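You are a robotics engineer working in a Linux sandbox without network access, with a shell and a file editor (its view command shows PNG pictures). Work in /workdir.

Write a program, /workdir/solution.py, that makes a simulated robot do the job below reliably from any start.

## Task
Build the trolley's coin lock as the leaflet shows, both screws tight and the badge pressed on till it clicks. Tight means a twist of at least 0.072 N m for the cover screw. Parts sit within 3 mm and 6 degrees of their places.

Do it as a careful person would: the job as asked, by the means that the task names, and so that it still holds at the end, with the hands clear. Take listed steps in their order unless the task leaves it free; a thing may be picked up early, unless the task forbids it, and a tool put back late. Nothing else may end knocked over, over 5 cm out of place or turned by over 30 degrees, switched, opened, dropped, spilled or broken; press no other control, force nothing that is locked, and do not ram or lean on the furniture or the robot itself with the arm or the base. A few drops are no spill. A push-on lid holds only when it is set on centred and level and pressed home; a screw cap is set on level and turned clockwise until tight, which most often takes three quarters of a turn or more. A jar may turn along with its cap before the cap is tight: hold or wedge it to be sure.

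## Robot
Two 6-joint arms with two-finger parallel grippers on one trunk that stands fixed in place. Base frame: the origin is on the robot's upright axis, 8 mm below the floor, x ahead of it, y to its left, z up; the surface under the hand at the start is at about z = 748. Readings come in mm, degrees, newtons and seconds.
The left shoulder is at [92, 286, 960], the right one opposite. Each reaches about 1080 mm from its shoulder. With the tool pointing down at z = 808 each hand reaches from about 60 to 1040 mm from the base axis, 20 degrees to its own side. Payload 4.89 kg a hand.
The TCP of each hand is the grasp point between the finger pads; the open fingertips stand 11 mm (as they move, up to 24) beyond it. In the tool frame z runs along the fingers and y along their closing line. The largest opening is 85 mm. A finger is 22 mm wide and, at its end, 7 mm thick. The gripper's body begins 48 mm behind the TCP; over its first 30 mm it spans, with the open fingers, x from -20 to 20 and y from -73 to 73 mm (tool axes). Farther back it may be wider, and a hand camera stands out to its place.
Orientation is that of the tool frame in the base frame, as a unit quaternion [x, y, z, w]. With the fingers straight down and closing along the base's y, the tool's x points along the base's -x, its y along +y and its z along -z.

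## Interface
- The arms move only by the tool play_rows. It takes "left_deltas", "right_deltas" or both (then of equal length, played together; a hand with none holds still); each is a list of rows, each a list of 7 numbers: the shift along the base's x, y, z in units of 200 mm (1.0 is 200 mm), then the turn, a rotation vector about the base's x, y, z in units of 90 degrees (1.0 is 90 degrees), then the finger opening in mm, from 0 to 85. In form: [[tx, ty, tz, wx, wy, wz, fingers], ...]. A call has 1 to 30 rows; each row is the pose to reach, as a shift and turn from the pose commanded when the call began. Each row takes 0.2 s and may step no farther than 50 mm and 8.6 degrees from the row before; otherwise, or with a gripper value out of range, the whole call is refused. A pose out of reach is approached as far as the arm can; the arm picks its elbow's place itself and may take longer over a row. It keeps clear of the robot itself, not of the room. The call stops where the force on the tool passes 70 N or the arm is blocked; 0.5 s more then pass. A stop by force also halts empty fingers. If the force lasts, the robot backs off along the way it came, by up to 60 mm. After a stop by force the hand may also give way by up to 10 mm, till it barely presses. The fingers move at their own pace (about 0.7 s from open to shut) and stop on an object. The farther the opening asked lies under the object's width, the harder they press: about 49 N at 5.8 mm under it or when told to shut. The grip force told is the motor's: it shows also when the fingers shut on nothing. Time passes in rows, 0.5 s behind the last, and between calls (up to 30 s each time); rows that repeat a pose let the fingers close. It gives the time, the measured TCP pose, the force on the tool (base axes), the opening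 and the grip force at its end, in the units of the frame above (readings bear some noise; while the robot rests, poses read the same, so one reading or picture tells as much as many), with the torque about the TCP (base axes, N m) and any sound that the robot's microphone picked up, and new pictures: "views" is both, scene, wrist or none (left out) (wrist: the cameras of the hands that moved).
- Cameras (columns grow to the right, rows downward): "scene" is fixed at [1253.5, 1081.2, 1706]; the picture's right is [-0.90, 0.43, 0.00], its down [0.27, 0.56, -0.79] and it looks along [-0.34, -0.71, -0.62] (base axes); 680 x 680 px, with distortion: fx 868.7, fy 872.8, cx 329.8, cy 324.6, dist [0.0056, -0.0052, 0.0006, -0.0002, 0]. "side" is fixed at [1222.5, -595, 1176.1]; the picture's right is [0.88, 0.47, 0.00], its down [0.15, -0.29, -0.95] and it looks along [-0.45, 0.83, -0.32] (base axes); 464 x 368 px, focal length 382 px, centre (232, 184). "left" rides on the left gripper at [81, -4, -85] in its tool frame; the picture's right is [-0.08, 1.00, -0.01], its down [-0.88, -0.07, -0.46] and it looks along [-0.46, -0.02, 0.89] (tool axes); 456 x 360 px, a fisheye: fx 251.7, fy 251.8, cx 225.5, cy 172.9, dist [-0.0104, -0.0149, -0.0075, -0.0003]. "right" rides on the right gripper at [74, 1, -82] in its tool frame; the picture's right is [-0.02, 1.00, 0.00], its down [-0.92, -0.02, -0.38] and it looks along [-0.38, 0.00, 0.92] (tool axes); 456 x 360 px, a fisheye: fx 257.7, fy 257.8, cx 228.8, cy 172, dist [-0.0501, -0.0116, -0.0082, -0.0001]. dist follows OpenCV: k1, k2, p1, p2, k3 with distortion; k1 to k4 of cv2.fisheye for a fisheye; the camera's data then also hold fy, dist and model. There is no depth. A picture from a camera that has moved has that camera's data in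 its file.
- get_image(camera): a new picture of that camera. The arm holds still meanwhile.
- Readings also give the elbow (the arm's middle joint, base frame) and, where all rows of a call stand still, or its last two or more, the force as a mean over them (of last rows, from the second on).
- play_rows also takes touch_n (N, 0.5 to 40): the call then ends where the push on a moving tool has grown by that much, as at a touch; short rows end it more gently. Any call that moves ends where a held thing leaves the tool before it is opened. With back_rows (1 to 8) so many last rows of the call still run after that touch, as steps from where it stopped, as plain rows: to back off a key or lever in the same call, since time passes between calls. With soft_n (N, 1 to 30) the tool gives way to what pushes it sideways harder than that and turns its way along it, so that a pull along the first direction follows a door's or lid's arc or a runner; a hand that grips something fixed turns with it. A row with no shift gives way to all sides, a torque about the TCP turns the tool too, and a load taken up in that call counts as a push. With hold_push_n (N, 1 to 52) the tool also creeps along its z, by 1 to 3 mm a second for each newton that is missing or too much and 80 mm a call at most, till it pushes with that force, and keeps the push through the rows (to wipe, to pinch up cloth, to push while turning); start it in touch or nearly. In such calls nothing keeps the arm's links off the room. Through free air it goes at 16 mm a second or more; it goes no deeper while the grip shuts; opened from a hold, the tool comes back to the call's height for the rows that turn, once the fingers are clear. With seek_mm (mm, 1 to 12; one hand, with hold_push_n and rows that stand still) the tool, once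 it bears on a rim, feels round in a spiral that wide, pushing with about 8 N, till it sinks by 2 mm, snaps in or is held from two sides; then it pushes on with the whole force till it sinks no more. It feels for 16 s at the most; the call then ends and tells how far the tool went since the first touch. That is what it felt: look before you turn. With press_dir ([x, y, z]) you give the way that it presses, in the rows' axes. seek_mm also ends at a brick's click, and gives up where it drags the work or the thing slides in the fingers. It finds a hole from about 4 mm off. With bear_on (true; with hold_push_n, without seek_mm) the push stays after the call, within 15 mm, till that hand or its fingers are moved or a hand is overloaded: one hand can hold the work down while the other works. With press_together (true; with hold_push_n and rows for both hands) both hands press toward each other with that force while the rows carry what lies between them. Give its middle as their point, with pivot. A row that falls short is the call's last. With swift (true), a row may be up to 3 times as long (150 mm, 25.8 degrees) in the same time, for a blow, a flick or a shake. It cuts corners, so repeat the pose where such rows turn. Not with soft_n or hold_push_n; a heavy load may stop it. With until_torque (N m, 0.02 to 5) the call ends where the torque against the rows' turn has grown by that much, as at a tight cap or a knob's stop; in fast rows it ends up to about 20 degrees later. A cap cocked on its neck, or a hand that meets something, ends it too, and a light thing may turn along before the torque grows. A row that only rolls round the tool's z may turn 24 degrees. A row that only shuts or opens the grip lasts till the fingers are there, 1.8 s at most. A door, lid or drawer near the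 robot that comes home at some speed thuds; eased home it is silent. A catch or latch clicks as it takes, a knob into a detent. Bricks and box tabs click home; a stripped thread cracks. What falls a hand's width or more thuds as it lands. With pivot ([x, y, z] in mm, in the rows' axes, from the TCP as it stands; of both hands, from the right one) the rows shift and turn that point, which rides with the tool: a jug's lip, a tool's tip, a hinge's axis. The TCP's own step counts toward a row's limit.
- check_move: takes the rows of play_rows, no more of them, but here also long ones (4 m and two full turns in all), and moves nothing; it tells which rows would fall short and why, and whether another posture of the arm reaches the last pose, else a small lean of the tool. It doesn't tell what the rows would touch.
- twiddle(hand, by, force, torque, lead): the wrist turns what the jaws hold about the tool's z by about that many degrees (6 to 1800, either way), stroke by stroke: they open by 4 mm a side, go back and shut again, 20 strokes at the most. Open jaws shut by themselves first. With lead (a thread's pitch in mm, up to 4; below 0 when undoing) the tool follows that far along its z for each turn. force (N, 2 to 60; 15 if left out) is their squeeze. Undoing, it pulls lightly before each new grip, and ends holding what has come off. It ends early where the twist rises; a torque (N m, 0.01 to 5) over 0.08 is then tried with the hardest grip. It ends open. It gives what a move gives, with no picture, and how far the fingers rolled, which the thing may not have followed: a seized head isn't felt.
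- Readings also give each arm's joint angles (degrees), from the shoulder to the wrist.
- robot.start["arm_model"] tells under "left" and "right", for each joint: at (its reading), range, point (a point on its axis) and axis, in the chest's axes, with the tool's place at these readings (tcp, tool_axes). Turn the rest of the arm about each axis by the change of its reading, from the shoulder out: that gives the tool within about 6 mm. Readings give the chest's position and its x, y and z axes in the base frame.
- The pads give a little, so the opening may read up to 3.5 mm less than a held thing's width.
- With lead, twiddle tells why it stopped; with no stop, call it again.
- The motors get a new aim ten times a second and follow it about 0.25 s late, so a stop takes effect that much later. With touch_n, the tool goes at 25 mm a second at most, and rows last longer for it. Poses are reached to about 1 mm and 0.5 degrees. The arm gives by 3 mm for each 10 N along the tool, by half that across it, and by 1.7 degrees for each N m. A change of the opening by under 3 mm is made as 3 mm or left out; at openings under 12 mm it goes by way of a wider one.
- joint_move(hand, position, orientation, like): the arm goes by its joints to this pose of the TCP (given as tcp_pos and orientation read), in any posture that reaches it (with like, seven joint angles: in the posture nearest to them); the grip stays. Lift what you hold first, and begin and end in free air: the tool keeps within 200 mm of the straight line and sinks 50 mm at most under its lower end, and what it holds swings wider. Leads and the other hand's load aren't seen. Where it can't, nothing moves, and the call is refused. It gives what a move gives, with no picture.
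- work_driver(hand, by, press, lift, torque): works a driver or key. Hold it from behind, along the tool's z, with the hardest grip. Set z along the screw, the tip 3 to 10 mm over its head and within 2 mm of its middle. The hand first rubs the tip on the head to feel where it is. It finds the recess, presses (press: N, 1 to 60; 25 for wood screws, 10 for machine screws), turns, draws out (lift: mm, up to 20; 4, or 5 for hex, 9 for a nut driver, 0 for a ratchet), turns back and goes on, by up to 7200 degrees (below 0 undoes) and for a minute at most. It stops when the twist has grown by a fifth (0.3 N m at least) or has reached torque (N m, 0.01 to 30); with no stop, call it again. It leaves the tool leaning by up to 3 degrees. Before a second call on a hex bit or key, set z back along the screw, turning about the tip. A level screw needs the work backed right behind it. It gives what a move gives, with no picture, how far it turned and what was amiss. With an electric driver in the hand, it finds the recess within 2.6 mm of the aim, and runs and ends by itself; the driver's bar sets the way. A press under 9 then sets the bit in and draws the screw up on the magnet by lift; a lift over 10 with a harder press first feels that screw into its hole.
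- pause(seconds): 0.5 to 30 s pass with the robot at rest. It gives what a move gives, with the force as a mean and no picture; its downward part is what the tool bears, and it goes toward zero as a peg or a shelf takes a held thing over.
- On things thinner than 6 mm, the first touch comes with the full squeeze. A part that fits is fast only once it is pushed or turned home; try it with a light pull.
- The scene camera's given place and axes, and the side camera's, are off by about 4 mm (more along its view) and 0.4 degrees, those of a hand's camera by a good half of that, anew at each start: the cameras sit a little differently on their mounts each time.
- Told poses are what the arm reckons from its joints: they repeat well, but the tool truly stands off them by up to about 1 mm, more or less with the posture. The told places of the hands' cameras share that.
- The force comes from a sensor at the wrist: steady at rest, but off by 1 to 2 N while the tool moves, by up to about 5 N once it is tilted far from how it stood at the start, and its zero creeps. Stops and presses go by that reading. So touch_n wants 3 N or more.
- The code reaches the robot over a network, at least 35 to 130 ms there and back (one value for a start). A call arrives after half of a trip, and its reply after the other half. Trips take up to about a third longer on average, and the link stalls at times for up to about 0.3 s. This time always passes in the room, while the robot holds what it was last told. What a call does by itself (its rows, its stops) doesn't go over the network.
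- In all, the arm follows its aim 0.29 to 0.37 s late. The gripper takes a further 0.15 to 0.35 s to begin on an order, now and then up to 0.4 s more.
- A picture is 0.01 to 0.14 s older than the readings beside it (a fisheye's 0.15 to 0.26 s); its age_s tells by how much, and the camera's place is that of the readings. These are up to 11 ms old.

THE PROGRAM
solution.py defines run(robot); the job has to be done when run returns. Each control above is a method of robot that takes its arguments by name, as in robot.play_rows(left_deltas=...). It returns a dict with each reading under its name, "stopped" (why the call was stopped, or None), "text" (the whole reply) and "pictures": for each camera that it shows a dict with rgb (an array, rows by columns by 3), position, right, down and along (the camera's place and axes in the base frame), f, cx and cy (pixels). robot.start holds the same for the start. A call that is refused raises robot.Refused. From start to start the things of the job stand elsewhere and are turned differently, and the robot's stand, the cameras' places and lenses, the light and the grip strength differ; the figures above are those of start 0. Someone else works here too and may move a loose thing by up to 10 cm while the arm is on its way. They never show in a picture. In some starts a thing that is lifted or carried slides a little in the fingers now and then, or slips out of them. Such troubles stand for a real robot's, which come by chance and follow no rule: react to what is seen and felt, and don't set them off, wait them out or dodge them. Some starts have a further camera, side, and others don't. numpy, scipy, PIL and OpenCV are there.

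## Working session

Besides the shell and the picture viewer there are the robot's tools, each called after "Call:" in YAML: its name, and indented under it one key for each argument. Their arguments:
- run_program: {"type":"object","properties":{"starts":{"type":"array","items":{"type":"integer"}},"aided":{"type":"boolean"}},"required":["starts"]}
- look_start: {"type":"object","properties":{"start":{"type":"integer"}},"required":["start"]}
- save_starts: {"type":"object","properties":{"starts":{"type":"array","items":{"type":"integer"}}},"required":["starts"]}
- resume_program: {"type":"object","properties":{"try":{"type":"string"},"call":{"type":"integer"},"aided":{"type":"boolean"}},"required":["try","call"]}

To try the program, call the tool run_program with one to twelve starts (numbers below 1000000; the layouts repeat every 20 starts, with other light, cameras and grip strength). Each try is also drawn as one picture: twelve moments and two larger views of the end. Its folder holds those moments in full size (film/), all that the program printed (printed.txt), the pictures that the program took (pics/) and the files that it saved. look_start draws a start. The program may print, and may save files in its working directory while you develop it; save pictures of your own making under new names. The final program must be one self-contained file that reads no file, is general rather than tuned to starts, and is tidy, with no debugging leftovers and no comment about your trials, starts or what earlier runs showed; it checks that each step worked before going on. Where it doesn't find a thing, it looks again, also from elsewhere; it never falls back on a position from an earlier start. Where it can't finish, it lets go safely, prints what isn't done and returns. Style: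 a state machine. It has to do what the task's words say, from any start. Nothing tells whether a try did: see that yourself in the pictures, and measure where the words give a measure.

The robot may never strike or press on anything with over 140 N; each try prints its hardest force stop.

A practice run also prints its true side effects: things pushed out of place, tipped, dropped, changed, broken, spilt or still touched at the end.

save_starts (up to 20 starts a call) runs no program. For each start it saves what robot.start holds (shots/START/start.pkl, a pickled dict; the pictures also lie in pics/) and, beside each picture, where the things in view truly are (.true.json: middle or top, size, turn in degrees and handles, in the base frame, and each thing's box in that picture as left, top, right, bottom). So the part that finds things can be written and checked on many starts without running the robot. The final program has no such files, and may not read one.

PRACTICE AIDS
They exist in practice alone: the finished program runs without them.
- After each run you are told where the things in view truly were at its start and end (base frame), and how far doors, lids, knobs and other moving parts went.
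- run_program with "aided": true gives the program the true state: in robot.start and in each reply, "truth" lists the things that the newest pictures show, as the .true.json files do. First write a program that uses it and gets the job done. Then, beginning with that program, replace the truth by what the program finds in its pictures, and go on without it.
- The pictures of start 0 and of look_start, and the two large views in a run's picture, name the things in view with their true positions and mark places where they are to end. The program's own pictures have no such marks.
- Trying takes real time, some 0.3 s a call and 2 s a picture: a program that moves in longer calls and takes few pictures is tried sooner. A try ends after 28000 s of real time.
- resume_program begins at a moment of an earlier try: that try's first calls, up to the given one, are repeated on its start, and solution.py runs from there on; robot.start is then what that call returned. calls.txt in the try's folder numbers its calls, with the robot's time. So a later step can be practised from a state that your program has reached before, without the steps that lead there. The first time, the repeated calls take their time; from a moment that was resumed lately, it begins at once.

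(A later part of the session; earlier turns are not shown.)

```bash
cd /workdir && cat src/m_job.py
```

```text
# ---------------------------------------------------------------------------
# The job, as a state machine: each state does one thing and returns the next
# ---------------------------------------------------------------------------

MOST_TROUBLES = 10
MOST_PLANS = 30
HARDEST_PUSH = 52
PATCHES = [*[((x, 0, 0), 20) for x in (-40, 40)], *[((x, 0, -FLOOR_HEIGHT), 30) for x in (-45, 45)],
           *[((x, y, -FLOOR_HEIGHT), 60) for x in (-10, 140, 270) for y in range(-400, 401, 200) if x > 0 or y]]


class Hopeless(Exception):
    """The job can't be finished."""


def unmoved(before, part):
    """Whether a part is still about at the pose for which a way was planned."""
    change = part.pose @ inverse(before)
    return norm(carry(change, part.middle) - part.middle) < 4 and abs(yaw_of(change)) < 6


def followed(way, before, part):
    """The way, moved along with its part from the pose that it was planned for."""
    start, now = carry(before, way.hold.point), carry(part.pose, way.hold.point)
    return replace(way, start=level(*now, yaw_of(part.pose @ inverse(before))) @ shift(*-start) @ way.start)


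class Job:
    """slack are the seats of the screws still to tighten.

    leads are the spots at which a search has already turned up the part of the present step,
    and jolted tells that something may have knocked against the seated parts.
    """

    def __init__(self, robot):
        self.hands, self.mishaps = Hands(robot), (Trouble, Hopeless, ValueError, robot.Refused)
        self.slack = [seat for kind, seat in STEPS if kind is COVER_SCREW]
        self.clicked, self.jolted, self.leads = False, False, []
        self.part = self.way = self.goal = None
        self.plans = self.shifts = self.surprises = self.tries = self.troubles = 0

    @property
    def bench(self):
        return self.hands.bench

    @property
    def steps(self):
        """The steps whose seats are still empty."""
        parts = self.bench.parts if self.bench else []
        return [(kind, seat) for kind, seat in STEPS if not any(np.array_equal(part.seat, seat) for part in parts)]

    def run(self):
        state = self.survey
        while state:
            try:
                state = state()
            except self.mishaps as trouble:
                print(f"Trouble: {trouble}")
                self.troubles, self.jolted = self.troubles + 1, True
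                if isinstance(trouble, Slipped):
                    self.hands.lose_load()
                state = self.give_up if isinstance(trouble, Hopeless) or self.troubles > MOST_TROUBLES else self.go_on

    def survey(self):
        self.hands.survey(self.troubles)
        return self.next_step

    def next_step(self):
        self.part, self.leads = None, []
        self.plans = self.shifts = self.surprises = self.troubles = 0
        for arm in self.hands.arms:
            arm.linkage.shunned.clear()
        return self.go_on

    def go_on(self):
        """Takes the present step up from where it stands."""
        load = self.hands.load
        if self.bench is None:
            return self.survey
        if load is self.bench.driver:
            return self.drive if self.slack else self.stow_driver
        if load:
            return self.seat if self.way.seats else self.set_down
        if self.slack and len(self.bench.seated(COVER_SCREW)) == len(SIDES):
            return self.fetch_driver
        if self.steps:
            return self.plan
        return self.finish if self.clicked else self.press_badge

    def plan(self):
        """Picks the part for this step and a way to bring it on toward its seat."""
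        (kind, seat), bench = self.steps[0], self.bench
        self.plans += 1
        if self.plans > MOST_PLANS:
            raise Hopeless(f"the {kind.name} couldn't be brought to its place")
        arms, goal = self.hands.arms, bench.housing @ seat
        self.part = self.part or min(bench.loose(kind), key=lambda part: Planner(arms, bench, part).effort(goal))
        if not self.part.known:
            return self.seek_part
        if self.jolted and self.part.middle[2] < bench.housing[2, 3] - POCKET_DEPTH and not bench.cover:
            return self.recheck
        self.way = Planner(arms, bench, self.part).best_way(goal, 25 + 10 * self.shifts)
        if self.way is None:
            self.part.known = False
            raise Trouble(f"there is no way to take the {kind.name}")
        return self.approach

    def sighting(self, spot, radius, distance):
        """The likeliest pose of the lost part near a spot, with its merit, which is less where it has been sought in vain."""
        found, views = [(None, 0)], self.hands.look_around(spot, radius, distance)
        for pose, merit in self.bench.rummage(self.part, views, spot) if views else []:
            doubts = sum(norm(lead - carry(pose, self.part.kind.shape.middle)) < 12 for lead in self.leads)
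            found.append((pose, merit - 0.05 * doubts))
        return max(found, key=lambda entry: entry[1])

    def seek_part(self):
        """Looks for a lost part, first where it last was and then ever farther off, and closely at whatever may be it."""
        part, bench, found = self.part, self.bench, []
        patches = [(np.r_[part.middle[:2], bench.table], 60), *[(carry(bench.housing, spot), size) for spot, size in PATCHES]]
        for count, (spot, radius) in enumerate(sorted(patches, key=lambda patch: norm((patch[0] - part.middle)[:2]))):
            pose, merit = self.sighting(spot, radius, 215)
            if merit > FAINT:
                found.append(self.sighting(carry(pose, part.kind.shape.middle), min(radius, 35), 160))
            if any(merit > max(CONVINCING, 0.6 - 0.05 * count) for _, merit in found):
                break
        part.pose, part.known = best_of(found, part.kind.name), True
        self.leads.append(part.middle)
        self.goal = self.steps[0][1]
        return self.inspect if in_place(part.kind.shape, part.pose, bench.housing @ self.goal) else self.plan

    def recheck(self):
        """Looks whether the parts in the open housing still sit; the step of one that doesn't is done anew."""
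        hands, bench, steps = self.hands, self.bench, len(self.steps)
        views = [hands.look_at(carry(bench.housing, spot), 160) for spot in ((5, -20, 5), (-30, 20, 5))]
        bench.measure_housing(views)
        for part in bench.parts:
            if part.seat is not None and max(bench.shown(part, view) for view in views) > 0.6:
                if not bench.sits(part, part.pose, views):
                    part.seat = None
        self.jolted = False
        return self.plan if len(self.steps) == steps else self.next_step

    def approach(self):
        """Looks at the part from above and from the hover, from where it is then taken."""
        hands, bench, part, way = self.hands, self.bench, self.part, self.way
        planned = part.pose
        hands.use(way.arm)
        first = hands.look_at(part.middle, like=way.start @ way.grasp)
        bench.review(first)
        if not (part.known and unmoved(planned, part)):
            return self.reconsider
        if way.drags:
            hands.drag(part, followed(way, planned, part))
            return self.look_again
        second = hands.hover_over(followed(way, planned, part))
        if not (bench.confirm(part, [second]) and bench.confirm(part, [first, second]) and unmoved(planned, part)):
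            return self.reconsider
        self.tries = 0
        hands.take(part, followed(way, planned, part))
        return self.go_on

    def reconsider(self):
        """A part that is time and again not where it was thought may lie on another face, so it is sought anew."""
        self.surprises += 1
        self.part.known &= self.surprises % 3 > 0
        return self.plan

    def set_down(self):
        hands = self.hands
        if strains(hands.arm, self.way.goal @ self.way.grasp, self.way.opening, self.bench.obstacles())[0] == np.inf:
            return self.set_aside
        hands.bring(self.way.goal)
        hands.lower(self.way.goal @ hands.way.grasp, 14)
        hands.release()
        self.part.pose = self.bench.on_table(self.part, self.part.levelled)
        return self.look_again

    def look_again(self):
        """Sees where a shifted part has come to rest."""
        self.shifts += 1
        self.bench.confirm(self.part, [self.hands.look_at(self.part.middle)], CERTAIN)
        return self.plan

    def seat(self):
        hands, bench, kind = self.hands, self.bench, self.part.kind
        in_housing = inverse(bench.housing) @ self.way.goal
        view = hands.bring(self.way.goal)
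        bench.measure_housing([view], crates_for(kind.shape, view.tool @ hands.in_hand, 1))
        seat = self.steps[0][1]
        self.goal = seat @ turn(z=15 * round(yaw_of(in_housing) / 15))
        short = 4 * round((in_housing - seat)[2, 3] / 4) if kind is COVER_SCREW else 0
        goal, hands.arm.sounds = shift(z=short) @ bench.housing @ self.goal, ""
        self.tries += 1
        if self.tries > 2 + kind.threaded or not hands.can_hold_at(goal):
            return self.set_aside
        if kind.threaded:
            hands.thread(goal, kind.entry - short, self.tries - 1)
        else:
            hands.nest(goal)
        hands.release()
        return self.inspect

    def set_aside(self):
        """Finds a spot of the table for a part that has to be gripped anew."""
        ways = Planner(self.hands.arms, self.bench, self.part).set_downs(self.hands.way)
        if not ways:
            raise Hopeless(f"the {self.part.kind.name} can't be put down")
        self.way = ways[0]
        return self.set_down

    def inspect(self):
        """Checks that the part sits in its place; if it doesn't, it is taken again."""
        hands, bench, part = self.hands, self.bench, self.part
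        part.pose = bench.housing @ self.goal
        views = [hands.arm.look(), hands.look_at(part.middle, 160)]
        bench.measure_housing(views)
        if not bench.sits(part, bench.housing @ self.goal, views):
            raise Trouble(f"the {part.kind.name} doesn't sit in its place")
        part.seat = self.steps[0][1]
        if part.kind is LOCK_COVER:
            bench.measure_housing(views)
        return self.next_step

    def fetch_driver(self):
        hands, bench = self.hands, self.bench
        driver, planned = bench.driver, bench.driver.pose
        if not driver.known:
            raise Hopeless("the screwdriver is lost")
        heads = [carry(bench.housing @ seat, SCREW_HEAD) for seat in self.slack]
        way = next(iter(driver_pickings(hands.arms, driver.levelled, heads, bench.obstacles(driver))), None)
        if way is None:
            raise Hopeless("there is no way to bring the screwdriver to the screws")
        hands.use(way.arm)
        first = hands.look_at(carry(driver.pose, way.hold.point), 230 + 20 * self.troubles, like=way.start @ way.grasp)
        views = [first, hands.hover_over(way, DRIVER_LIFT)]
        if not bench.confirm(driver, views):
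            driver.known = True
            driver.pose = find_driver(Sweep(views, planned[:2, 3], 200, 2), bench.table)
            raise Trouble("the screwdriver has been moved")
        hands.take(driver, followed(way, planned, driver))
        hands.measure_load(hands.arm.look())
        bench.socket = upright(hands.taken_at @ hands.in_hand, (0, 0, SCREWDRIVER.entry))
        return self.next_step

    def drive(self):
        """Runs a screw in till the driver's clutch clicks."""
        hands, bench, arm = self.hands, self.bench, self.hands.arm
        head = carry(bench.housing @ self.slack[0], SCREW_HEAD)
        goal = driver_over(arm, hands.way.grasp, head, bench.obstacles())[1]
        view = hands.bring(goal, DRIVER_HOVER)
        bench.measure_housing([view], crates_for(DRIVER, view.tool @ hands.in_hand, 1))
        aside = arm.aim[:3, :2] @ around(2.5, 4)[self.troubles]
        tool = shift(*carry(bench.housing @ self.slack[0], SCREW_HEAD) - head + aside) @ goal @ inverse(hands.in_hand)
        arm.move(shift(z=12) @ tool, step=6)
        if arm.feel(shift(z=6) @ tool):
            arm.move(shift(z=5) @ arm.aim)
        arm.sounds = ""
        stopped = arm.call("work_driver", hand=arm.hand, by=7200, press=10, lift=4, torque=0.3)
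        arm.aim = arm.tool
        depth = tool[2, 3] - arm.tool[2, 3]
        hands.rise()
        if "click" not in arm.sounds or not 1 < depth < 11:
            raise Trouble(f"the screw didn't come tight ({stopped})")
        self.slack.pop(0)
        return self.next_step

    def stow_driver(self):
        hands = self.hands
        hands.bring(self.bench.socket, DRIVER_LIFT)
        hands.thread(self.bench.socket, SCREWDRIVER.entry, self.troubles)
        hands.release()
        return self.next_step

    def press_badge(self):
        """Presses on the badge with the shut fingers, ever harder, till it clicks."""
        hands, arm, badge = self.hands, self.hands.arm, self.bench.seated(COIN_BADGE)[0]
        hands.rise()
        arm.grip(0)
        top = carry(self.bench.housing @ badge.seat, [0, 0, BADGE.high[2] + fingertip(0)])
        tool = level(*top, arm.linkage.stance(arm.aim)[3]) @ DOWN
        hands.go(shift(z=HOVER) @ tool)
        hands.hover = arm.aim[2, 3]
        arm.move(shift(z=8) @ tool, step=12)
        arm.feel(shift(z=-5) @ tool)
        for force in (20, 35, HARDEST_PUSH, HARDEST_PUSH, 55, 58, 61):
            if force <= HARDEST_PUSH:
                arm.rest(10, hold_push_n=force, soft_n=2)
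            else:
                arm.play([shift(z=-np.clip(0.35 * (force - arm.reading("force")[2]), 0, 2)) @ arm.aim] * 3)
                arm.aim = arm.tool
            self.clicked = "snap" in arm.sounds or "click" in arm.sounds
            if self.clicked:
                break
        arm.ease()
        if not self.clicked:
            raise Trouble("the badge didn't click")
        return self.finish

    def give_up(self):
        """Puts back what is held, and says what is left to do."""
        hands = self.hands
        if hands.load:
            with contextlib.suppress(*self.mishaps):
                hands.bring(hands.taken_at @ hands.in_hand, DRIVER_LIFT if hands.load is self.bench.driver else HOVER)
            with contextlib.suppress(*self.mishaps):
                hands.let_down()
        undone = [f"seat the {kind.name}" for kind, _ in self.steps] + ["tighten a cover screw"] * len(self.slack)
        print("Not done:", ", ".join(undone + ["press the badge on"]))
        return self.finish

    def finish(self):
        """Takes the hand clear of the work."""
        if self.bench:
            with contextlib.suppress(*self.mishaps):
                self.hands.park()


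def run(robot):
    Job(robot).run()
```

```bash
cd /workdir && cat src/j_bench.py
```

```text
# ---------------------------------------------------------------------------
# What is known of the table and the things on it
# ---------------------------------------------------------------------------

FAINT, CONVINCING, CLEAR, CERTAIN = 0.25, 0.4, 0.5, 0.6
SEAT_SHIFT, SEAT_TURN = 2.6, 4.5
FACING = (-45, 45)
LEVEL = (3, 3, 3, 0.01, 0.01, 3)
FALLEN = (3, 3, 0.3, 1, 1, 5)
PERCHED = (3, 3, 4, 8, 8, 5)
WORK_AREA = (330, 480)
STRIP_HOLES = [(kind, shift(0, 45 * k, 3)) for k, kind in enumerate([COVER_SCREW, COVER_SCREW, PAWL_BUFFER, PAWL_BUFFER])]


@dataclass(eq=False)
class Part:
    """pose is where the part was last seen, and seat its place in the housing once it is built in."""

    kind: Kind
    pose: np.ndarray
    known: bool = False
    seat: np.ndarray = None

    @property
    def middle(self):
        return carry(self.pose, self.kind.shape.middle)

    @property
    def rest(self):
        return min(self.kind.rests, key=lambda rest: tilt_of(self.pose @ inverse(rest)))

    @property
    def tipped(self):
        return tilt_of(self.rest) > 0

    @property
    def levelled(self):
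        """The pose without a slant that the part may have, kept in place where it is held."""
        return upright(self.pose @ inverse(self.rest), carry(self.rest, self.kind.holds[0].point)) @ self.rest

    @property
    def yaw_spread(self):
        return 0.001 if self.kind.turns == ANY_WAY and not self.tipped else 5


def best_of(found, name):
    pose, merit = max(found, key=lambda entry: entry[1], default=(None, 0))
    if merit < CONVINCING:
        raise Trouble(f"the {name} wasn't found")
    return pose


def in_place(shape, pose, goal):
    top, off = (*shape.middle[:2], shape.high[2]), inverse(goal) @ pose
    return (norm(carry(off, top) - top) < SEAT_SHIFT and abs(yaw_of(off)) < SEAT_TURN
            and tilt_of(off) < max(SEAT_TURN, 150 / shape.radius))


def find_housing(views):
    sweep = Sweep(views, (780, 100), WORK_AREA, 2.5)
    return best_of([entry for z in (780, 795, 810, 825) for entry in sweep.find(HOUSING, shift(z=z), FACING, LEVEL, 2)],
                   "housing")


def find_driver(sweep, table):
    return best_of(sweep.find(DRIVER, shift(z=table + 6), FACING), "screwdriver")


def find_carton(views, spot):
    """A crate round the carton that stands on the table near a spot, in a list; empty if none shows."""
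    sweep = Sweep(nearest_views(views, spot + np.insert(around(100), 2, 90, 1), count=4), spot, 200, 5)
    found = [(score, top, pose) for top in CARTON_TOPS for height in range(75, 120, 10)
             for pose, score in sweep.guesses(top, shift(z=spot[2] + height), (0, 180), 1)]
    return [crate(pose, top.low - (16, 16, pose[2, 3] - spot[2]), top.high + 16)
            for _, top, pose in sorted(found, key=lambda entry: entry[0])[-1:]]


def agreement(views, points):
    """How well the views agree on the pattern over a grid of points: near 1 where a printed face truly lies there."""
    seen = np.array([ndimage.binary_erosion(view.sees(points), iterations=3) for view in views])
    greys = np.array([tones(view.colours(points))[..., 2] for view in views])
    patterns = (ndimage.gaussian_filter(greys, (0, 1.5, 1.5)) - ndimage.gaussian_filter(greys, (0, 5, 5))) * seen
    own = (patterns**2).sum(0)
    return (patterns.sum(0) ** 2 - own).sum() / (((seen.sum(0) - 1) * own).sum() + 5)


def find_leaflet(views, foot):
    """The leaflet's pose at the middle of its lower edge, and its width; foot is the table under the housing."""
    sweep, rest = Sweep(views, foot[:2, 3] - [200, 0], WORK_AREA, 4), shift(z=foot[2, 3] + 4) @ LEAFLET_SLOPE
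    across = np.arange(-400, 400, 2.0)
    face = np.array([[(x, y, 0) for y in across] for x in range(-250, 0, 4)])
    boards = [fit(shape, guess, views, (6, 6, 0.5, 0.01, 0.01, 3)) for shape in map(leaflet_shape, range(370, 490, 12))
              for guess, _ in sweep.guesses(shape, rest, FACING, 2)]
    board = best_of([(pose, agreement(views, carry(pose, face[:, 120:280:2])) * (0.5 + support)) for pose, support in boards],
                    "leaflet")
    points = carry(board, face)
    paper, shown = 0, 0.1
    for view in views:
        seen, colours = view.sees(points), tones(view.colours(points))
        inner = colours[seen & (np.abs(across) < 130)]
        if len(inner) > 500:
            alike = norm((colours - np.median(inner, 0)) / [0.06, 0.08, 0.3]) < 1
            paper, shown = paper + (seen & alike).sum(0), shown + seen.sum(0)
    gain = np.cumsum(paper / shown - 0.3)
    last = np.argmax(gain - np.minimum.accumulate(gain))
    first = np.argmin(gain[:last + 1])
    return board @ shift(y=(across[first] + across[last]) / 2), max(across[last] - across[first], 380)


class Bench:
    """The fixtures and the parts, as first found in some views from above.

    closer tells by how much the margins round the leaflet and the cartons are cut, so that an arm can reach past.
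    """

    def __init__(self, housing, views):
        self.housing = fit(HOUSING, housing, views, LEVEL)[0]
        sweep = Sweep(views, housing[:2, 3], WORK_AREA, 2.5)
        self.strip = best_of(sweep.find(STRIP, shift(z=self.table), FACING), "strip with the screws")
        self.socket = find_driver(sweep, self.table)
        self.driver = Part(SCREWDRIVER, self.socket, True)
        board, width = find_leaflet(views, self.housing @ shift(z=-FLOOR_HEIGHT))
        block = level(*self.socket[:2, 3], self.table, yaw_of(housing))
        self.leaflet, self.closer = crate(board, (-0.72 * width, -width / 2 - 3, -9), (4, width / 2 + 3, 1)), 0
        self.cartons = [box for side in SIDES
                        for box in find_carton(views, carry(housing, (-245, side * 495, -FLOOR_HEIGHT)))]
        self.furniture = [
            crate(board @ inverse(LEAFLET_SLOPE), (-0.46 * width, -width / 2, -4), (0, width / 2, 0)),
            crate(block, (-36, -54, 0), (36, 138, 70)), crate(block, (-17, 68, 0), (17, 102, 196)),
            *crates_for(STRIP, self.strip)]
        self.parts = [Part(kind, self.strip @ hole, True) for kind, hole in STRIP_HOLES]
        self.parts += [Part(kind, self.housing) for kind in (
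            LOCK_COVER, COIN_DRAWER, COIN_BADGE, GUIDE_PLATE, CHAIN_ANCHOR, LOCKING_SLIDE, LOCK_PAWL, LOCK_PAWL)]
        self.search(views, housing[:2, 3], WORK_AREA)

    @property
    def table(self):
        return self.housing[2, 3] - FLOOR_HEIGHT

    @property
    def cover(self):
        """The cover once it is on the housing."""
        return next(iter(self.seated(LOCK_COVER)), None)

    def on_table(self, part, pose):
        """A part's pose, raised or lowered so that it touches the table."""
        return shift(z=self.table - carry(pose, part.kind.shape.corners)[:, 2].min()) @ pose

    def is_perched(self, part):
        """Whether a part lies on or against something, so that it can't be gripped true."""
        height = (part.pose - self.on_table(part, part.pose))[2, 3]
        return part.kind.sway < 1 and (height > 2 or tilt_of(part.pose @ inverse(part.rest)) > 5)

    def is_overhung(self, part):
        """Whether a part lies partly under something, so that it can't be lifted straight up."""
        points, crates = carry(part.pose, part.kind.shape.points[::9])[:, None], self.rig()
        raised = points + [(0, 0, z) for z in range(0, 45, 4)]
        return ((gaps_to(crates, points, 0) > 0) & (gaps_to(crates, raised, 0) < 0)).any()

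    def loose(self, kind=None):
        return [part for part in self.parts if part.seat is None and kind in (None, part.kind)]

    def seated(self, kind):
        return [part for part in self.parts if part.seat is not None and part.kind is kind]

    def part_crates(self, without=None, margin=0.0):
        return [box for part in [*self.parts, self.driver] if part.known and part is not without
                for box in crates_for(part.kind.shape, part.pose, margin)]

    def rig(self):
        """Crates round the housing and the piece of the trolley's handle that bears it."""
        return crates_for(HOUSING, self.housing) + [crate(self.housing, *corners) for corners in HANDLE]

    def things(self, without=None):
        into, half = self.leaflet
        leaflet = into, half - np.multiply(self.closer, (1, 1, 0.3))
        return [leaflet, *self.furniture, *self.rig(), *self.part_crates(without)]

    def obstacles(self, without=None, headroom=0.0):
        table = crate(shift(z=self.table), (250, -1200, -100), (1500, 1200, headroom))
        return [*self.things(without), *[(into, half - self.closer) for into, half in self.cartons], table]

    def measure_housing(self, views, blinds=()):
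        """Fits the housing, or the cover on it, anew, so that it is known as the looking arm reckons places just now."""
        pose, support = fit(COVER if self.cover else HOUSING, self.housing, views, (1, 1, 0.3, 0.01, 0.01, 0.2),
                            blinds=[*blinds, *self.part_crates(self.cover, margin=1)])
        if support > CLEAR:
            for part in self.parts:
                move = shift(*(pose - self.housing)[:3, 3]) if part.seat is None else pose @ inverse(self.housing)
                part.pose = move @ part.pose
            self.housing = pose

    def refit(self, part, near, views):
        """The pose at which a part shows best near another, and the merit of that."""
        kind, blinds = part.kind, self.things(part)
        yaws = (0,) if 180 in kind.turns or kind.turns == ANY_WAY else (0, 180)
        guesses = [nudged(near, (x, y, 0, 0, 0, yaw), kind.shape.middle) for x, y in around(2.5) for yaw in yaws]
        spread = 3, 3, 0.05, kind.sway, kind.sway, Part(kind, near).yaw_spread
        pose, support = best_fit(kind.shape, guesses, views, spread, blinds)
        return pose, support * (0.7 + 0.3 * likeness(kind.shape, pose, views, blinds))

    def confirm(self, part, views, least=CONVINCING):
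        """Fits a part anew near where it was. Tells whether it is still there."""
        pose, merit = self.refit(part, part.pose, views)
        part.known = merit > least
        if part.known:
            part.pose = pose
        return part.known

    def sits(self, part, goal, views):
        """Fits a part that has been let go over its seat. Tells whether it is there and straight."""
        shape, blinds = part.kind.shape, self.things(part)
        pose, support = fit(shape, goal, views, (1, 1, 0.3, 0.3, 0.3, part.yaw_spread), blinds=blinds)
        if support < CERTAIN:
            moves = [(x, y, z, 0, 0, 0) for x, y in around(3) for z in (0, 4)]
            guesses = [nudged(goal, move) for move in moves + [(0, 0, 0, 0, 0, k * part.yaw_spread) for k in range(-5, 6)]]
            astray = best_fit(shape, guesses, views, (3, 3, 3, 6, 6, part.yaw_spread), blinds)
            if astray[1] > support + 0.12:
                pose, support = astray
        part.known, straight = support > CONVINCING, in_place(shape, pose, goal)
        part.pose = pose if part.known and not straight else goal
        return part.known and straight

    def shown(self, part, view):
        """The share of a part that a view shows."""
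        return view.sees(carry(part.pose, part.kind.shape.core), self.things(part)).mean()

    def review(self, view):
        """Checks the loose parts that a view should show, and searches it for those that have gone."""
        for part in self.loose():
            if part.known and norm(part.middle - view.eye) < 330 and self.shown(part, view) > 0.9:
                if not self.confirm(part, [view]):
                    self.search([view], part.middle, 150)

    def weighed(self, shape, found, views):
        """Poses with merits, the best first; a merit is cut where little of the shape shows or it hardly stands out."""
        crates, weighed = self.things(), []
        for pose, merit in found:
            shown = sum(view.sees(carry(pose, shape.points), crates).mean() for view in views) / min(len(views), 1.6)
            nearest = nearest_views(views, carry(pose, shape.points), crates)
            weighed.append((pose, merit * min(1, 0.3 + 0.75 * shown) * prominence(shape, pose, nearest, crates)))
        return sorted(weighed, key=lambda entry: -entry[1])

    def search(self, views, middle, half):
        """Searches a patch of the table for all the parts whose places aren't known, lying as they did."""
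        sweep = Sweep(views, middle, half, 1.5 if np.max(half) > 250 else 1.0, self.things())
        for part in self.loose():
            if not part.known:
                sweep.crates, shape = self.things(), part.kind.shape
                for pose, merit in self.weighed(shape, sweep.find(shape, shift(z=self.table) @ part.rest), views)[:1]:
                    if merit > (FAINT if shape.vivid else CONVINCING):
                        part.pose, part.known = pose, True

    def perches(self):
        """The middles of the raised faces on which a falling part may stay."""
        tops = [carry(self.strip, top) for top in ((0, 20, 17), (0, 110, 8))]
        tops += [carry(self.housing, (0, side * 98, z)) for side in SIDES for z in (-56, -11)]
        tops += [carry(part.pose, (0, 0, 24)) for part in self.parts if part.kind is LOCK_COVER and part.known]
        return tops + [carry(self.housing, (0, 0, z)) for z in (0, 10) if not self.cover]

    def rummage(self, part, views, middle):
        """Poses with their merits at which a part may have come down near a spot: on any face, also on other things."""
        shape, others = part.kind.shape, self.part_crates(self.cover, margin=1)
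        found = [self.refit(part, frame @ place, views) for frame, places in ((self.strip, STRIP_HOLES), (self.housing, STEPS))
                 for kind, place in places if kind is part.kind]
        if part.kind is COVER_SCREW:
            foot = carry(self.housing, (10, 0, 3))
            stuck = Sweep(views, foot, 45, 1.0).guesses(shape, shift(z=foot[2]), (0, 1), 4)
            found += [best_fit(shape, [guess], views, (3, 3, 4, 2, 2, 0.01), self.things()) for guess, _ in stuck]
        sweep = Sweep(views, middle, 150, 1.0, self.things())
        for rest in part.kind.rests:
            found += sweep.find(shape, shift(z=self.table) @ rest, spread=FALLEN, count=3)
        for top in self.perches():
            if norm((top - middle)[:2]) < 130:
                sweep = Sweep(views, top, 70, 1.0)
                for rest in part.kind.rests:
                    for pose, merit in sweep.find(shape, shift(z=top[2]) @ rest, spread=PERCHED, count=2):
                        if gaps_to(self.things(), carry(pose, shape.points)[None], 0)[0] < 3:
                            found.append((pose, 0.9 * merit))
        return [(pose, merit * (1 - tilt_of(pose) / 1200)) for pose, merit in self.weighed(shape, found, views)
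                if (gaps_to(others, carry(pose, shape.core)[:, None], 0) > 0).mean() > 0.8]

    def room_for(self, part, poses, heights=(0, 25, 50)):
        """For each pose of a part, how far it is from all that stands beside it or overhangs it."""
        points = np.array([carry(pose, part.kind.shape.points[::9]) for pose in poses])
        return gaps_to(self.things(part) + self.cartons, np.concatenate([points + (0, 0, z) for z in heights], 1), 0)
```

```bash
cd /workdir && cat src/i_grasps.py src/h_parts.py
```

```text
# ---------------------------------------------------------------------------
# Choosing an arm and a grasp
# ---------------------------------------------------------------------------

HOVER = 42.0
PICK_PLAY = 12.0
RELEASE_PLAY = 5.0
LEAST_OPENING = 13.0
HOLD_SLACK = 2.5
DRAG_HOVER = 5.0
DRIVER_LIFT = 80.0
DRIVER_HOVER = 18.0
SLIGHT_LEANS = range(-15, 16, 3)
WIDE_LEANS = range(-66, 67, 6)


@dataclass(eq=False)
class Way:
    """A way to carry or drag a part from start to goal, which may be its seat. grasp is the tool's pose in the part's frame."""

    cost: float
    arm: Arm
    hold: Hold
    grasp: np.ndarray
    opening: float
    start: np.ndarray = None
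    goal: np.ndarray = None
    seats: bool = False
    drags: bool = False


def strains(arm, tools, opening, crates, hover=HOVER, shut=None):
    """How awkward it is to work at each tool pose and to hover over it; infinite where it can't be done."""
    tools = np.asarray(tools).reshape(-1, 4, 4)
    balls = arm.balls(opening and max(opening, LEAST_OPENING))
    costs = 0.7 * np.maximum(0, 20 - arm.linkage.solve(tools)[0])
    for rise, riders in [(0, balls), (hover, balls), (hover / 3, balls)] + ([(0, arm.balls(shut))] if shut else []):
        open_yet = np.flatnonzero(costs < np.inf)
        costs[open_yet[clearances(arm.linkage, shift(z=rise) @ tools[open_yet], riders, crates) < 0.4]] = np.inf
    open_yet = costs < np.inf
    costs[open_yet] += np.maximum(0, 12 - clearances(arm.linkage, tools[open_yet], balls[balls[:, 3] > 5], crates))
    return costs


def best_first(ways):
    return sorted((way for way in ways if way.cost < np.inf), key=lambda way: way.cost)


def bars_itself(shape, pose, way):
    """Whether a thing at a pose would itself keep the open gripper from coming down to the way's grasp."""
    balls, back = way.arm.balls(way.opening), inverse(pose)
    undersides = carry(pose @ way.grasp, balls[:, None, :3]) + balls[:, 3:, None] * unit(np.insert(around(2), 2, -1, 1))
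    return shape.hides(carry(back, undersides.reshape(-1, 3)), 1e5 * back[:3, 2]).any()


def pickings(ways, starts, crates, hover=HOVER):
    """Those of the ways that can take the part up, for each pose in starts."""
    found, groups = [], {}
    for way in ways:
        groups.setdefault((way.arm, way.opening, way.hold.width), []).append(way)
    for (arm, opening, width), group in groups.items():
        pairs = list(itertools.product(group, starts))
        costs = strains(arm, [start @ way.grasp for way, start in pairs], opening, crates, hover, width)
        found += [replace(way, cost=way.cost + cost, start=start) for (way, start), cost in zip(pairs, costs)]
    return best_first(found)


class Planner:
    """Finds ways to bring one part to its seat, if need be by way of other spots of the table."""

    def __init__(self, arms, bench, part):
        self.arms, self.bench, self.part, self.kind = arms, bench, part, part.kind
        self.pose, self.rest, self.crates = part.levelled, part.rest, bench.obstacles(part)
        self.starts = [self.pose] if part.tipped else [self.pose @ turn(z=angle) for angle in part.kind.turns]

    def effort(self, seat):
        """The cost of seating the part straight from where it is."""
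        ways = pickings(self.seatings(seat), self.starts, self.crates)
        return (ways[0].cost if ways else 1000) + 1000 * (not self.part.known)

    def best_way(self, seat, bearable):
        """The next thing to do with the part, as far from the leaflet as can be; or None."""
        for self.bench.closer in (0, 4, 8, 12):
            self.crates = self.bench.obstacles(self.part)
            way = self.next_way(seat, bearable)
            if way:
                return way
        return None

    def next_way(self, seat, bearable):
        """A way to seat the part or to set it upright, or to shift it first where the cost of that isn't bearable."""
        if self.bench.is_overhung(self.part) and (way := self.dragging()):
            return way
        if not self.part.tipped:
            ways = self.seatings(seat)
        else:
            ways, bearable = self.droppings(seat) if self.kind is COVER_SCREW else self.rightings(), bearable + 90
        direct = next(iter(pickings(ways, self.starts, self.crates)), None)
        if ways and (direct is None or direct.cost > bearable or self.bench.is_perched(self.part)):
            return self.shifting(ways) or direct or self.dragging()
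        return direct

    def grasps(self, holds, leans):
        """The ways to set the fingers on the part as it lies."""
        ways = [Way(hold.cost + abs(lean), arm, hold, hold.grasp(flip, lean, self.rest), hold.width + PICK_PLAY)
                for arm, hold, flip, lean in itertools.product(self.arms, holds, (0, 180), leans) if hold.suits(self.rest, lean)]
        return [way for way in ways if not bars_itself(self.kind.shape, self.rest, way)]

    def all_grasps(self):
        return self.grasps(self.kind.holds + self.kind.other_holds, WIDE_LEANS)

    def placings(self, grasps, goals, ground=-np.inf):
        """For each grasp, the best of some goals (poses with costs) to hold the part at.

        Where the pads would there reach below the ground, they take it farther up, and let it go from a little higher.
        """
        ways, (poses, extras) = [], map(np.array, zip(*goals))
        for way in grasps:
            tool, opening = poses[0] @ way.grasp, way.hold.width + RELEASE_PLAY
            before, lean = norm(lean_of(self.rest @ way.grasp)), norm(lean_of(tool))
            if way.hold.suits(poses[0], 0) and lean < WIDE_LEANS.stop and not bars_itself(self.kind.shape, poses[0], way):
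                rise = max(0, ground + LOWEST_TIPS - lowest_tip(tool, opening)[2])
                drop = max(0, rise - HOLD_SLACK)
                grasp, raised = inverse(poses[0]) @ shift(z=rise - drop) @ tool, shift(z=drop) @ poses
                costs = extras + strains(way.arm, raised @ grasp, opening, self.crates)
                cost = way.cost + costs.min() + max(0, lean - before) + rise + 3 * drop
                ways.append(replace(way, cost=cost, grasp=grasp, goal=raised[costs.argmin()]))
        return best_first(ways)

    def seatings(self, seat):
        goals = [(seat @ turn(z=angle), 0) for angle in self.kind.turns]
        return [replace(way, seats=True) for way in self.placings(self.grasps(self.kind.holds, SLIGHT_LEANS), goals)]

    def droppings(self, seat):
        """The ways to bring a lying screw into its hole, as deep as the fingers allow."""
        goals = [(seat @ level(0, 0, z, angle), 3 * z) for z in range(0, 17, 4) for angle in range(0, 360, 15)]
        return [replace(way, seats=True) for way in self.placings(self.grasps(self.kind.holds, WIDE_LEANS), goals)]

    def rightings(self):
        """The ways to roll a part on toward standing upright."""
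        for rest in self.kind.rests:
            if tilt_of(rest) < tilt_of(self.rest) - 45 and tilt_of(rest @ inverse(self.rest)) < 110:
                pose = shift(*(self.part.middle - carry(rest, self.kind.shape.middle))[:2], self.bench.table) @ rest
                goals = self.free_spots(pose, around(50, 100, 160), range(0, 360, 45))
                ways = goals and self.placings(self.all_grasps, goals, self.bench.table)
                if ways:
                    return ways
        return []

    def free_spots(self, pose, offsets, angles):
        """Poses on the table to which the part may be shifted and turned, with their costs."""
        moves = [(x, y, 0, 0, 0, angle) for x, y in offsets for angle in angles]
        goals = [nudged(self.bench.on_table(self.part, pose), move, self.kind.shape.middle) for move in moves]
        return [(goal, 0.06 * norm(move) + 0.3 * (40 - room))
                for goal, move, room in zip(goals, moves, self.bench.room_for(self.part, goals))
                if room > 18 and norm((goal - self.bench.housing)[:3, 3]) < 320]

    def liftings(self, pose, skews=range(-42, 43, 6)):
        """All ways to take the part up from a pose, also leant far, or askew so that the closing fingers turn it."""
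        found = []
        for hold, skew in itertools.product(self.kind.holds + self.kind.other_holds, skews):
            slant = math.radians(abs(skew))
            opening = hold.width / math.cos(slant) + 2.5 * PAD_HALF_WIDTH * math.tan(slant) + PICK_PLAY
            if opening <= WIDEST:
                cost = 2 * hold.tips + abs(skew) + 0.03 * skew**2
                ways = [replace(way, cost=way.cost + cost, opening=opening) for way in self.all_grasps if way.hold is hold]
                found += pickings(ways, [nudged(pose, (0, 0, 0, 0, 0, skew), hold.point)], self.crates)
        return best_first(found)

    def set_downs(self, way):
        """The ways to put the part, once it is taken in some way, down on the table."""
        goals = self.free_spots(way.start, around(35, 65, 100, 140, 190, 250), (20, -20, *range(-135, 181, 45)))
        costs = strains(way.arm, [goal @ way.grasp for goal, _ in goals], way.opening, self.crates)
        return best_first(replace(way, cost=way.cost + cost + strain, goal=goal, seats=False)
                          for (goal, cost), strain in zip(goals, costs))

    def shifting(self, next_ways):
        """A way to move the part to a spot from which one of the next ways is easier, or None."""
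        groups, found = {}, []
        for way in next_ways:
            groups.setdefault((way.arm, *np.round(way.grasp[:3, 1])), []).append(way)
        favourites = [way for ways in groups.values() for way in ways[:3]]
        for lifting in self.liftings(self.pose)[:8]:
            ways = self.set_downs(lifting)
            onward = {id(way.start): way.cost for way in reversed(pickings(favourites, [way.goal for way in ways], self.crates))}
            for way in ways:
                way.cost += onward.get(id(way.goal), 150 + 0.3 * norm((way.goal - self.bench.housing)[:3, 3]))
            found += ways
            if onward:
                break
        return min(found, key=lambda way: way.cost, default=None)

    def touches(self, arm, opening):
        """The ways to set a fingertip on the part's top: shut fingers lean over their narrow side, open ones over one finger."""
        points = carry(self.pose, self.kind.shape.points)
        tops = points[points[:, 2] > points[:, 2].max() - 2.5]
        middle = np.r_[tops[:, :2].mean(0), tops[:, 2].max()]
        ways = []
        for point in [middle, *(middle + tops[[*tops[:, :2].argmin(0), *tops[:, :2].argmax(0)]]) / 2]:
            hold = Hold(carry(inverse(self.pose), point), ACROSS, opening)
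            for yaw, lean in itertools.product(range(0, 360, 20), range(-60, 61, 10)):
                tool = turn(z=yaw) @ (turn(x=lean) if opening else turn(y=lean)) @ DOWN
                grasp = inverse(self.pose) @ shift(*point - lowest_tip(tool, opening)) @ tool
                if abs(lean) > opening / 5 or not opening:
                    ways.append(Way(abs(lean) + 2 * norm(point - middle), arm, hold, grasp, opening, drags=True))
        return pickings(ways, [self.pose], self.crates, DRAG_HOVER)

    def dragging(self):
        """A way to draw the part out into the open, or None."""
        pulls, found = [], []
        for pull in around(12, 30, 55, 85)[1:] @ self.bench.housing[:2, :2].T:
            path = np.array([shift(*pull * part) @ self.pose for part in np.linspace(0, 1, 6)])
            gaps, far = self.bench.room_for(self.part, path, [0]), norm((path[-1] - self.bench.housing)[:2, 3])
            if gaps.min() > min(gaps[0], 1) - 1:
                gain = 2 * self.bench.room_for(self.part, path[-1:])[0] + 60 * bool(self.liftings(path[-1], [0]))
                stretch = min(norm(path[-1, :2, 3] - arm.linkage.base[:2]) for arm in self.arms)
                pulls.append((path, 0.2 * norm(pull) + 0.3 * max(far - 150, 0) + max(stretch - 850, 0) - gain))
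        for arm, opening in itertools.product(self.arms, (0, WIDEST)):
            touches = self.touches(arm, opening)[:80]
            for path, cost in pulls:
                ways = pickings(touches, path[-1:], self.crates)
                for pose in path[1:-1]:
                    ways = pickings(ways, [pose], self.crates, DRAG_HOVER)
                found += [replace(way, cost=way.cost + cost, start=self.pose, goal=path[-1]) for way in ways[:1]]
        return min(found, key=lambda way: way.cost, default=None)


def driver_over(arm, grasp, point, crates):
    """The strain and the pose for holding the screwdriver with its tip at a point, as upright as the arm can."""
    x, y = unit(point[:2] - arm.linkage.base[:2])
    choices = list(itertools.product(range(-90, 91, 10), range(9)))
    poses = np.array([shift(*point) @ turn(lean * y, -lean * x) @ turn(z=yaw) for yaw, lean in choices])
    costs = strains(arm, poses @ grasp, SCREWDRIVER.holds[0].width, crates, DRIVER_HOVER) + np.abs(choices) @ [0.03, 6]
    return costs.min(), poses[costs.argmin()]


def driver_pickings(arms, pose, heads, crates):
    """The ways to take the screwdriver from its block so that it can be set on all the screws' heads."""
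    ways, hold = [], SCREWDRIVER.holds[0]
    for arm, flip in itertools.product(arms, (0, 180)):
        way = Way(0, arm, hold, hold.grasp(flip, 0), hold.width + 2 * PICK_PLAY, pose)
        way.cost += strains(arm, pose @ way.grasp, way.opening, crates, DRIVER_LIFT)[0]
        way.cost += max(driver_over(arm, way.grasp, head, crates)[0] for head in heads) + flip / 20
        ways.append(way)
    return best_first(ways)
# ---------------------------------------------------------------------------
# The kinds of part, how the fingers may hold them, and the leaflet's steps
# ---------------------------------------------------------------------------

STANDING = np.eye(4)
LOWEST_TIPS = 0.7
LENGTHWISE, ACROSS, ENDWISE = (1, 0, 0), (0, 1, 0), (0, 0, 1)
UNSEEN = math.inf


@dataclass(frozen=True)
class Hold:
    """A patch of a part for the pads, which close along line.

    They reach past its point by up to reach, but while the part stands, no farther down than to the height tips.
    """

    point: tuple
    line: tuple
    width: float
    tips: float = 2.5
    cost: float = 0.0
    squeeze: float = 7.0
    most_lean: float = 90.0
    reach: float = 22.0

    def closing(self, pose):
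        """The direction in which the pads close, for a pose of the part."""
        return pose[:3, :3] @ self.line

    def suits(self, rest, lean):
        return abs(self.closing(rest)[2]) < 0.2 and abs(lean) <= self.most_lean

    def grasp(self, flip, lean, rest=STANDING):
        """The tool's pose in the part's frame, leant about the closing line; rest is how the part lies."""
        point, (x, y, _) = carry(rest, self.point), self.closing(rest)
        depth, angle = point[2] - (LOWEST_TIPS if tilt_of(rest) else self.tips), math.radians(abs(lean))
        inset = min(PAD_HALF_WIDTH, 0.4 * depth / max(math.sin(angle), 1e-6))
        behind = min((depth - inset * math.sin(angle)) / math.cos(angle), self.reach)
        on_pad = shift(math.copysign(PAD_HALF_WIDTH - inset, -lean), 0, fingertip(self.width) - behind)
        return inverse(rest) @ level(*point, math.degrees(math.atan2(-x, y)) + flip) @ turn(y=lean) @ DOWN @ inverse(on_pad)


@dataclass(eq=False)
class Kind:
    """A kind of part.

    holds serve to seat it, other_holds only to shift it or set it upright. It looks the same turned by any of
    its turns, and may come to lie with any of ups pointing up. It enters its seat at the height entry, which
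    for a threaded one is a pin, a hole or a rim. It may stand askew by sway degrees. Seen in the fingers, a
    change of its pose counts only where it passes the blur given for that shift or turn.
    """

    name: str
    shape: Shape
    holds: list
    other_holds: list = field(default_factory=list)
    turns: tuple = (0,)
    ups: tuple = ()
    entry: float = POCKET_DEPTH
    threaded: bool = False
    sway: float = 0.01
    blur: tuple = (2, 2, 1.8, 6, 6, 3)

    def rests(self):
        return [STANDING, *map(self.shape.resting, self.ups)]


ANY_WAY = tuple(range(0, 180, 15))
FRONT, BACK, LEFT, RIGHT, UNDERSIDE = (1, 0, 0), (-1, 0, 0), (0, 1, 0), (0, -1, 0), (0, 0, -1)
CHAIN_ANCHOR = Kind(
    "chain anchor", ANCHOR, [Hold((0, 0, 11.5), ACROSS, 16, 6.5)],
    [Hold((0, 0, 9), ACROSS, 16), Hold((-12, 0, 7.5), LENGTHWISE, 36, cost=15), Hold((-24, 0, 7.5), ACROSS, 12.7, cost=40),
     Hold((0, 0, 7.5), ENDWISE, 15)], ups=(LEFT, BACK))
LOCKING_SLIDE = Kind(
    "locking slide", SLIDE, [Hold((-7, 0, 11.5), ACROSS, 10, 6.5)],
    [*[Hold((x, 0, 9), ACROSS, 10, cost=abs(x) / 2) for x in (-12, 0, 12)], Hold((0, 0, 9), LENGTHWISE, 36),
     Hold((0, 0, 7.5), ENDWISE, 15)], (0, 180), (LEFT,))
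PAWL_BUFFER = Kind(
    "pawl buffer", BUFFER, [Hold((0, 0, 13.5), ACROSS, 8, 10)], [Hold((0, 0, 8), ENDWISE, 16)], ANY_WAY, (FRONT,),
    sway=4, blur=(2, 2, 2.5, 6, 11, UNSEEN))
LOCK_PAWL = Kind(
    "pawl", PAWL, [Hold((-12, side * 7.5, 8), LENGTHWISE, 36, 4, squeeze=3, most_lean=6) for side in SIDES],
    [Hold((-12, 0, 6.5), LENGTHWISE, 36, squeeze=3), Hold((0, 0, 6.5), ACROSS, 12), Hold((-18, 0, 6.5), ACROSS, 7),
     *[Hold((x, 0, 5.2), ENDWISE, 10.4) for x in (0, -18)]],
    ups=((0.11, 1, 0), (0.11, -1, 0)), entry=16, threaded=True, blur=(2, 2, 1.8, 6, 6, 1.5))
GUIDE_PLATE = Kind(
    "guide plate", PLATE, [Hold((-15, 0, 7), ACROSS, 2, 3.4)],
    [Hold((-12, side * 9, 1), LENGTHWISE, 35.7, LOWEST_TIPS, cost=80, squeeze=3) for side in SIDES],
    ups=[(0, side * y, z) for side in SIDES for y, z in ((0.47, -0.88), (0.85, 0.53))], entry=6)
COIN_DRAWER = Kind(
    "coin drawer", DRAWER, [Hold((5, 0, 11.5), ACROSS, 28, 6.5)],
    [*[Hold((x, 0, 10), ACROSS, 28, cost=abs(x - 8) / 2) for x in (-8, 10, 28)], Hold((10.8, 0, 10), LENGTHWISE, 61),
     Hold((5, 0, 7.3), ENDWISE, 14.6)], ups=(LEFT, RIGHT, UNDERSIDE))
LOCK_COVER = Kind(
    "lock cover", COVER, [Hold((x, 0, 17), ACROSS, 58, 6, abs(x) / 3) for x in (0, -15, 15, -30, 30, 42)],
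    [Hold((x, 0, 15), ACROSS, 58, 3, abs(x) / 3) for x in (-42, 42)]
    + [Hold((x, side * y, 4), line, 2.6, cost=50, reach=10) for side in SIDES
       for x, y, line in ((-38, 27.7, ACROSS), (-8, 27.7, ACROSS), (38, 27.7, ACROSS), (-56.7, 12, LENGTHWISE))],
    ups=(FRONT, (-0.043, 0, -1)), entry=3.5, threaded=True)
COVER_SCREW = Kind(
    "cover screw", SCREW, [Hold((0, 0, 31.5), ACROSS, 8.7, 26.5)], [Hold((0, 0, 16.5), ENDWISE, 33, squeeze=4)],
    ANY_WAY, ((1, 0, 0.08),), entry=24.5, threaded=True, sway=3, blur=(2, 2, UNSEEN, 2, 3, UNSEEN))
COIN_BADGE = Kind(
    "coin badge", BADGE, [Hold((0, 0, 8.5), ACROSS, 34, 5), Hold((0, 0, 8.5), LENGTHWISE, 24, 5)],
    [Hold((0, 0, 7), ACROSS, 34), Hold((0, 0, 7), LENGTHWISE, 24), Hold((0, 0, 5.5), ENDWISE, 11)],
    ups=(FRONT, BACK, UNDERSIDE))
SCREWDRIVER = Kind(
    "screwdriver", DRIVER, [Hold((0, 0, 185), ACROSS, 45, 163, squeeze=45)], turns=(0, 180),
    entry=64, threaded=True, sway=1, blur=(0, 0, 0, 0, 0, UNSEEN))

SCREW_HEAD = (0, 0, 33)
STEPS = [(CHAIN_ANCHOR, shift(-44, 0, -POCKET_DEPTH)), (LOCKING_SLIDE, shift(-12, 0, -POCKET_DEPTH)),
         *[(PAWL_BUFFER, shift(-24, side * 21.2, -POCKET_DEPTH)) for side in SIDES],
         *[(LOCK_PAWL, shift(-2, side * 12.5, 0)) for side in SIDES],
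         (GUIDE_PLATE, shift(-2, 0, 10.4)), (COIN_DRAWER, shift(33, 0, -POCKET_DEPTH)), (LOCK_COVER, shift()),
         *[(COVER_SCREW, shift(17, side * 20, -0.5)) for side in SIDES], (COIN_BADGE, shift(-26, 0, 24))]
```

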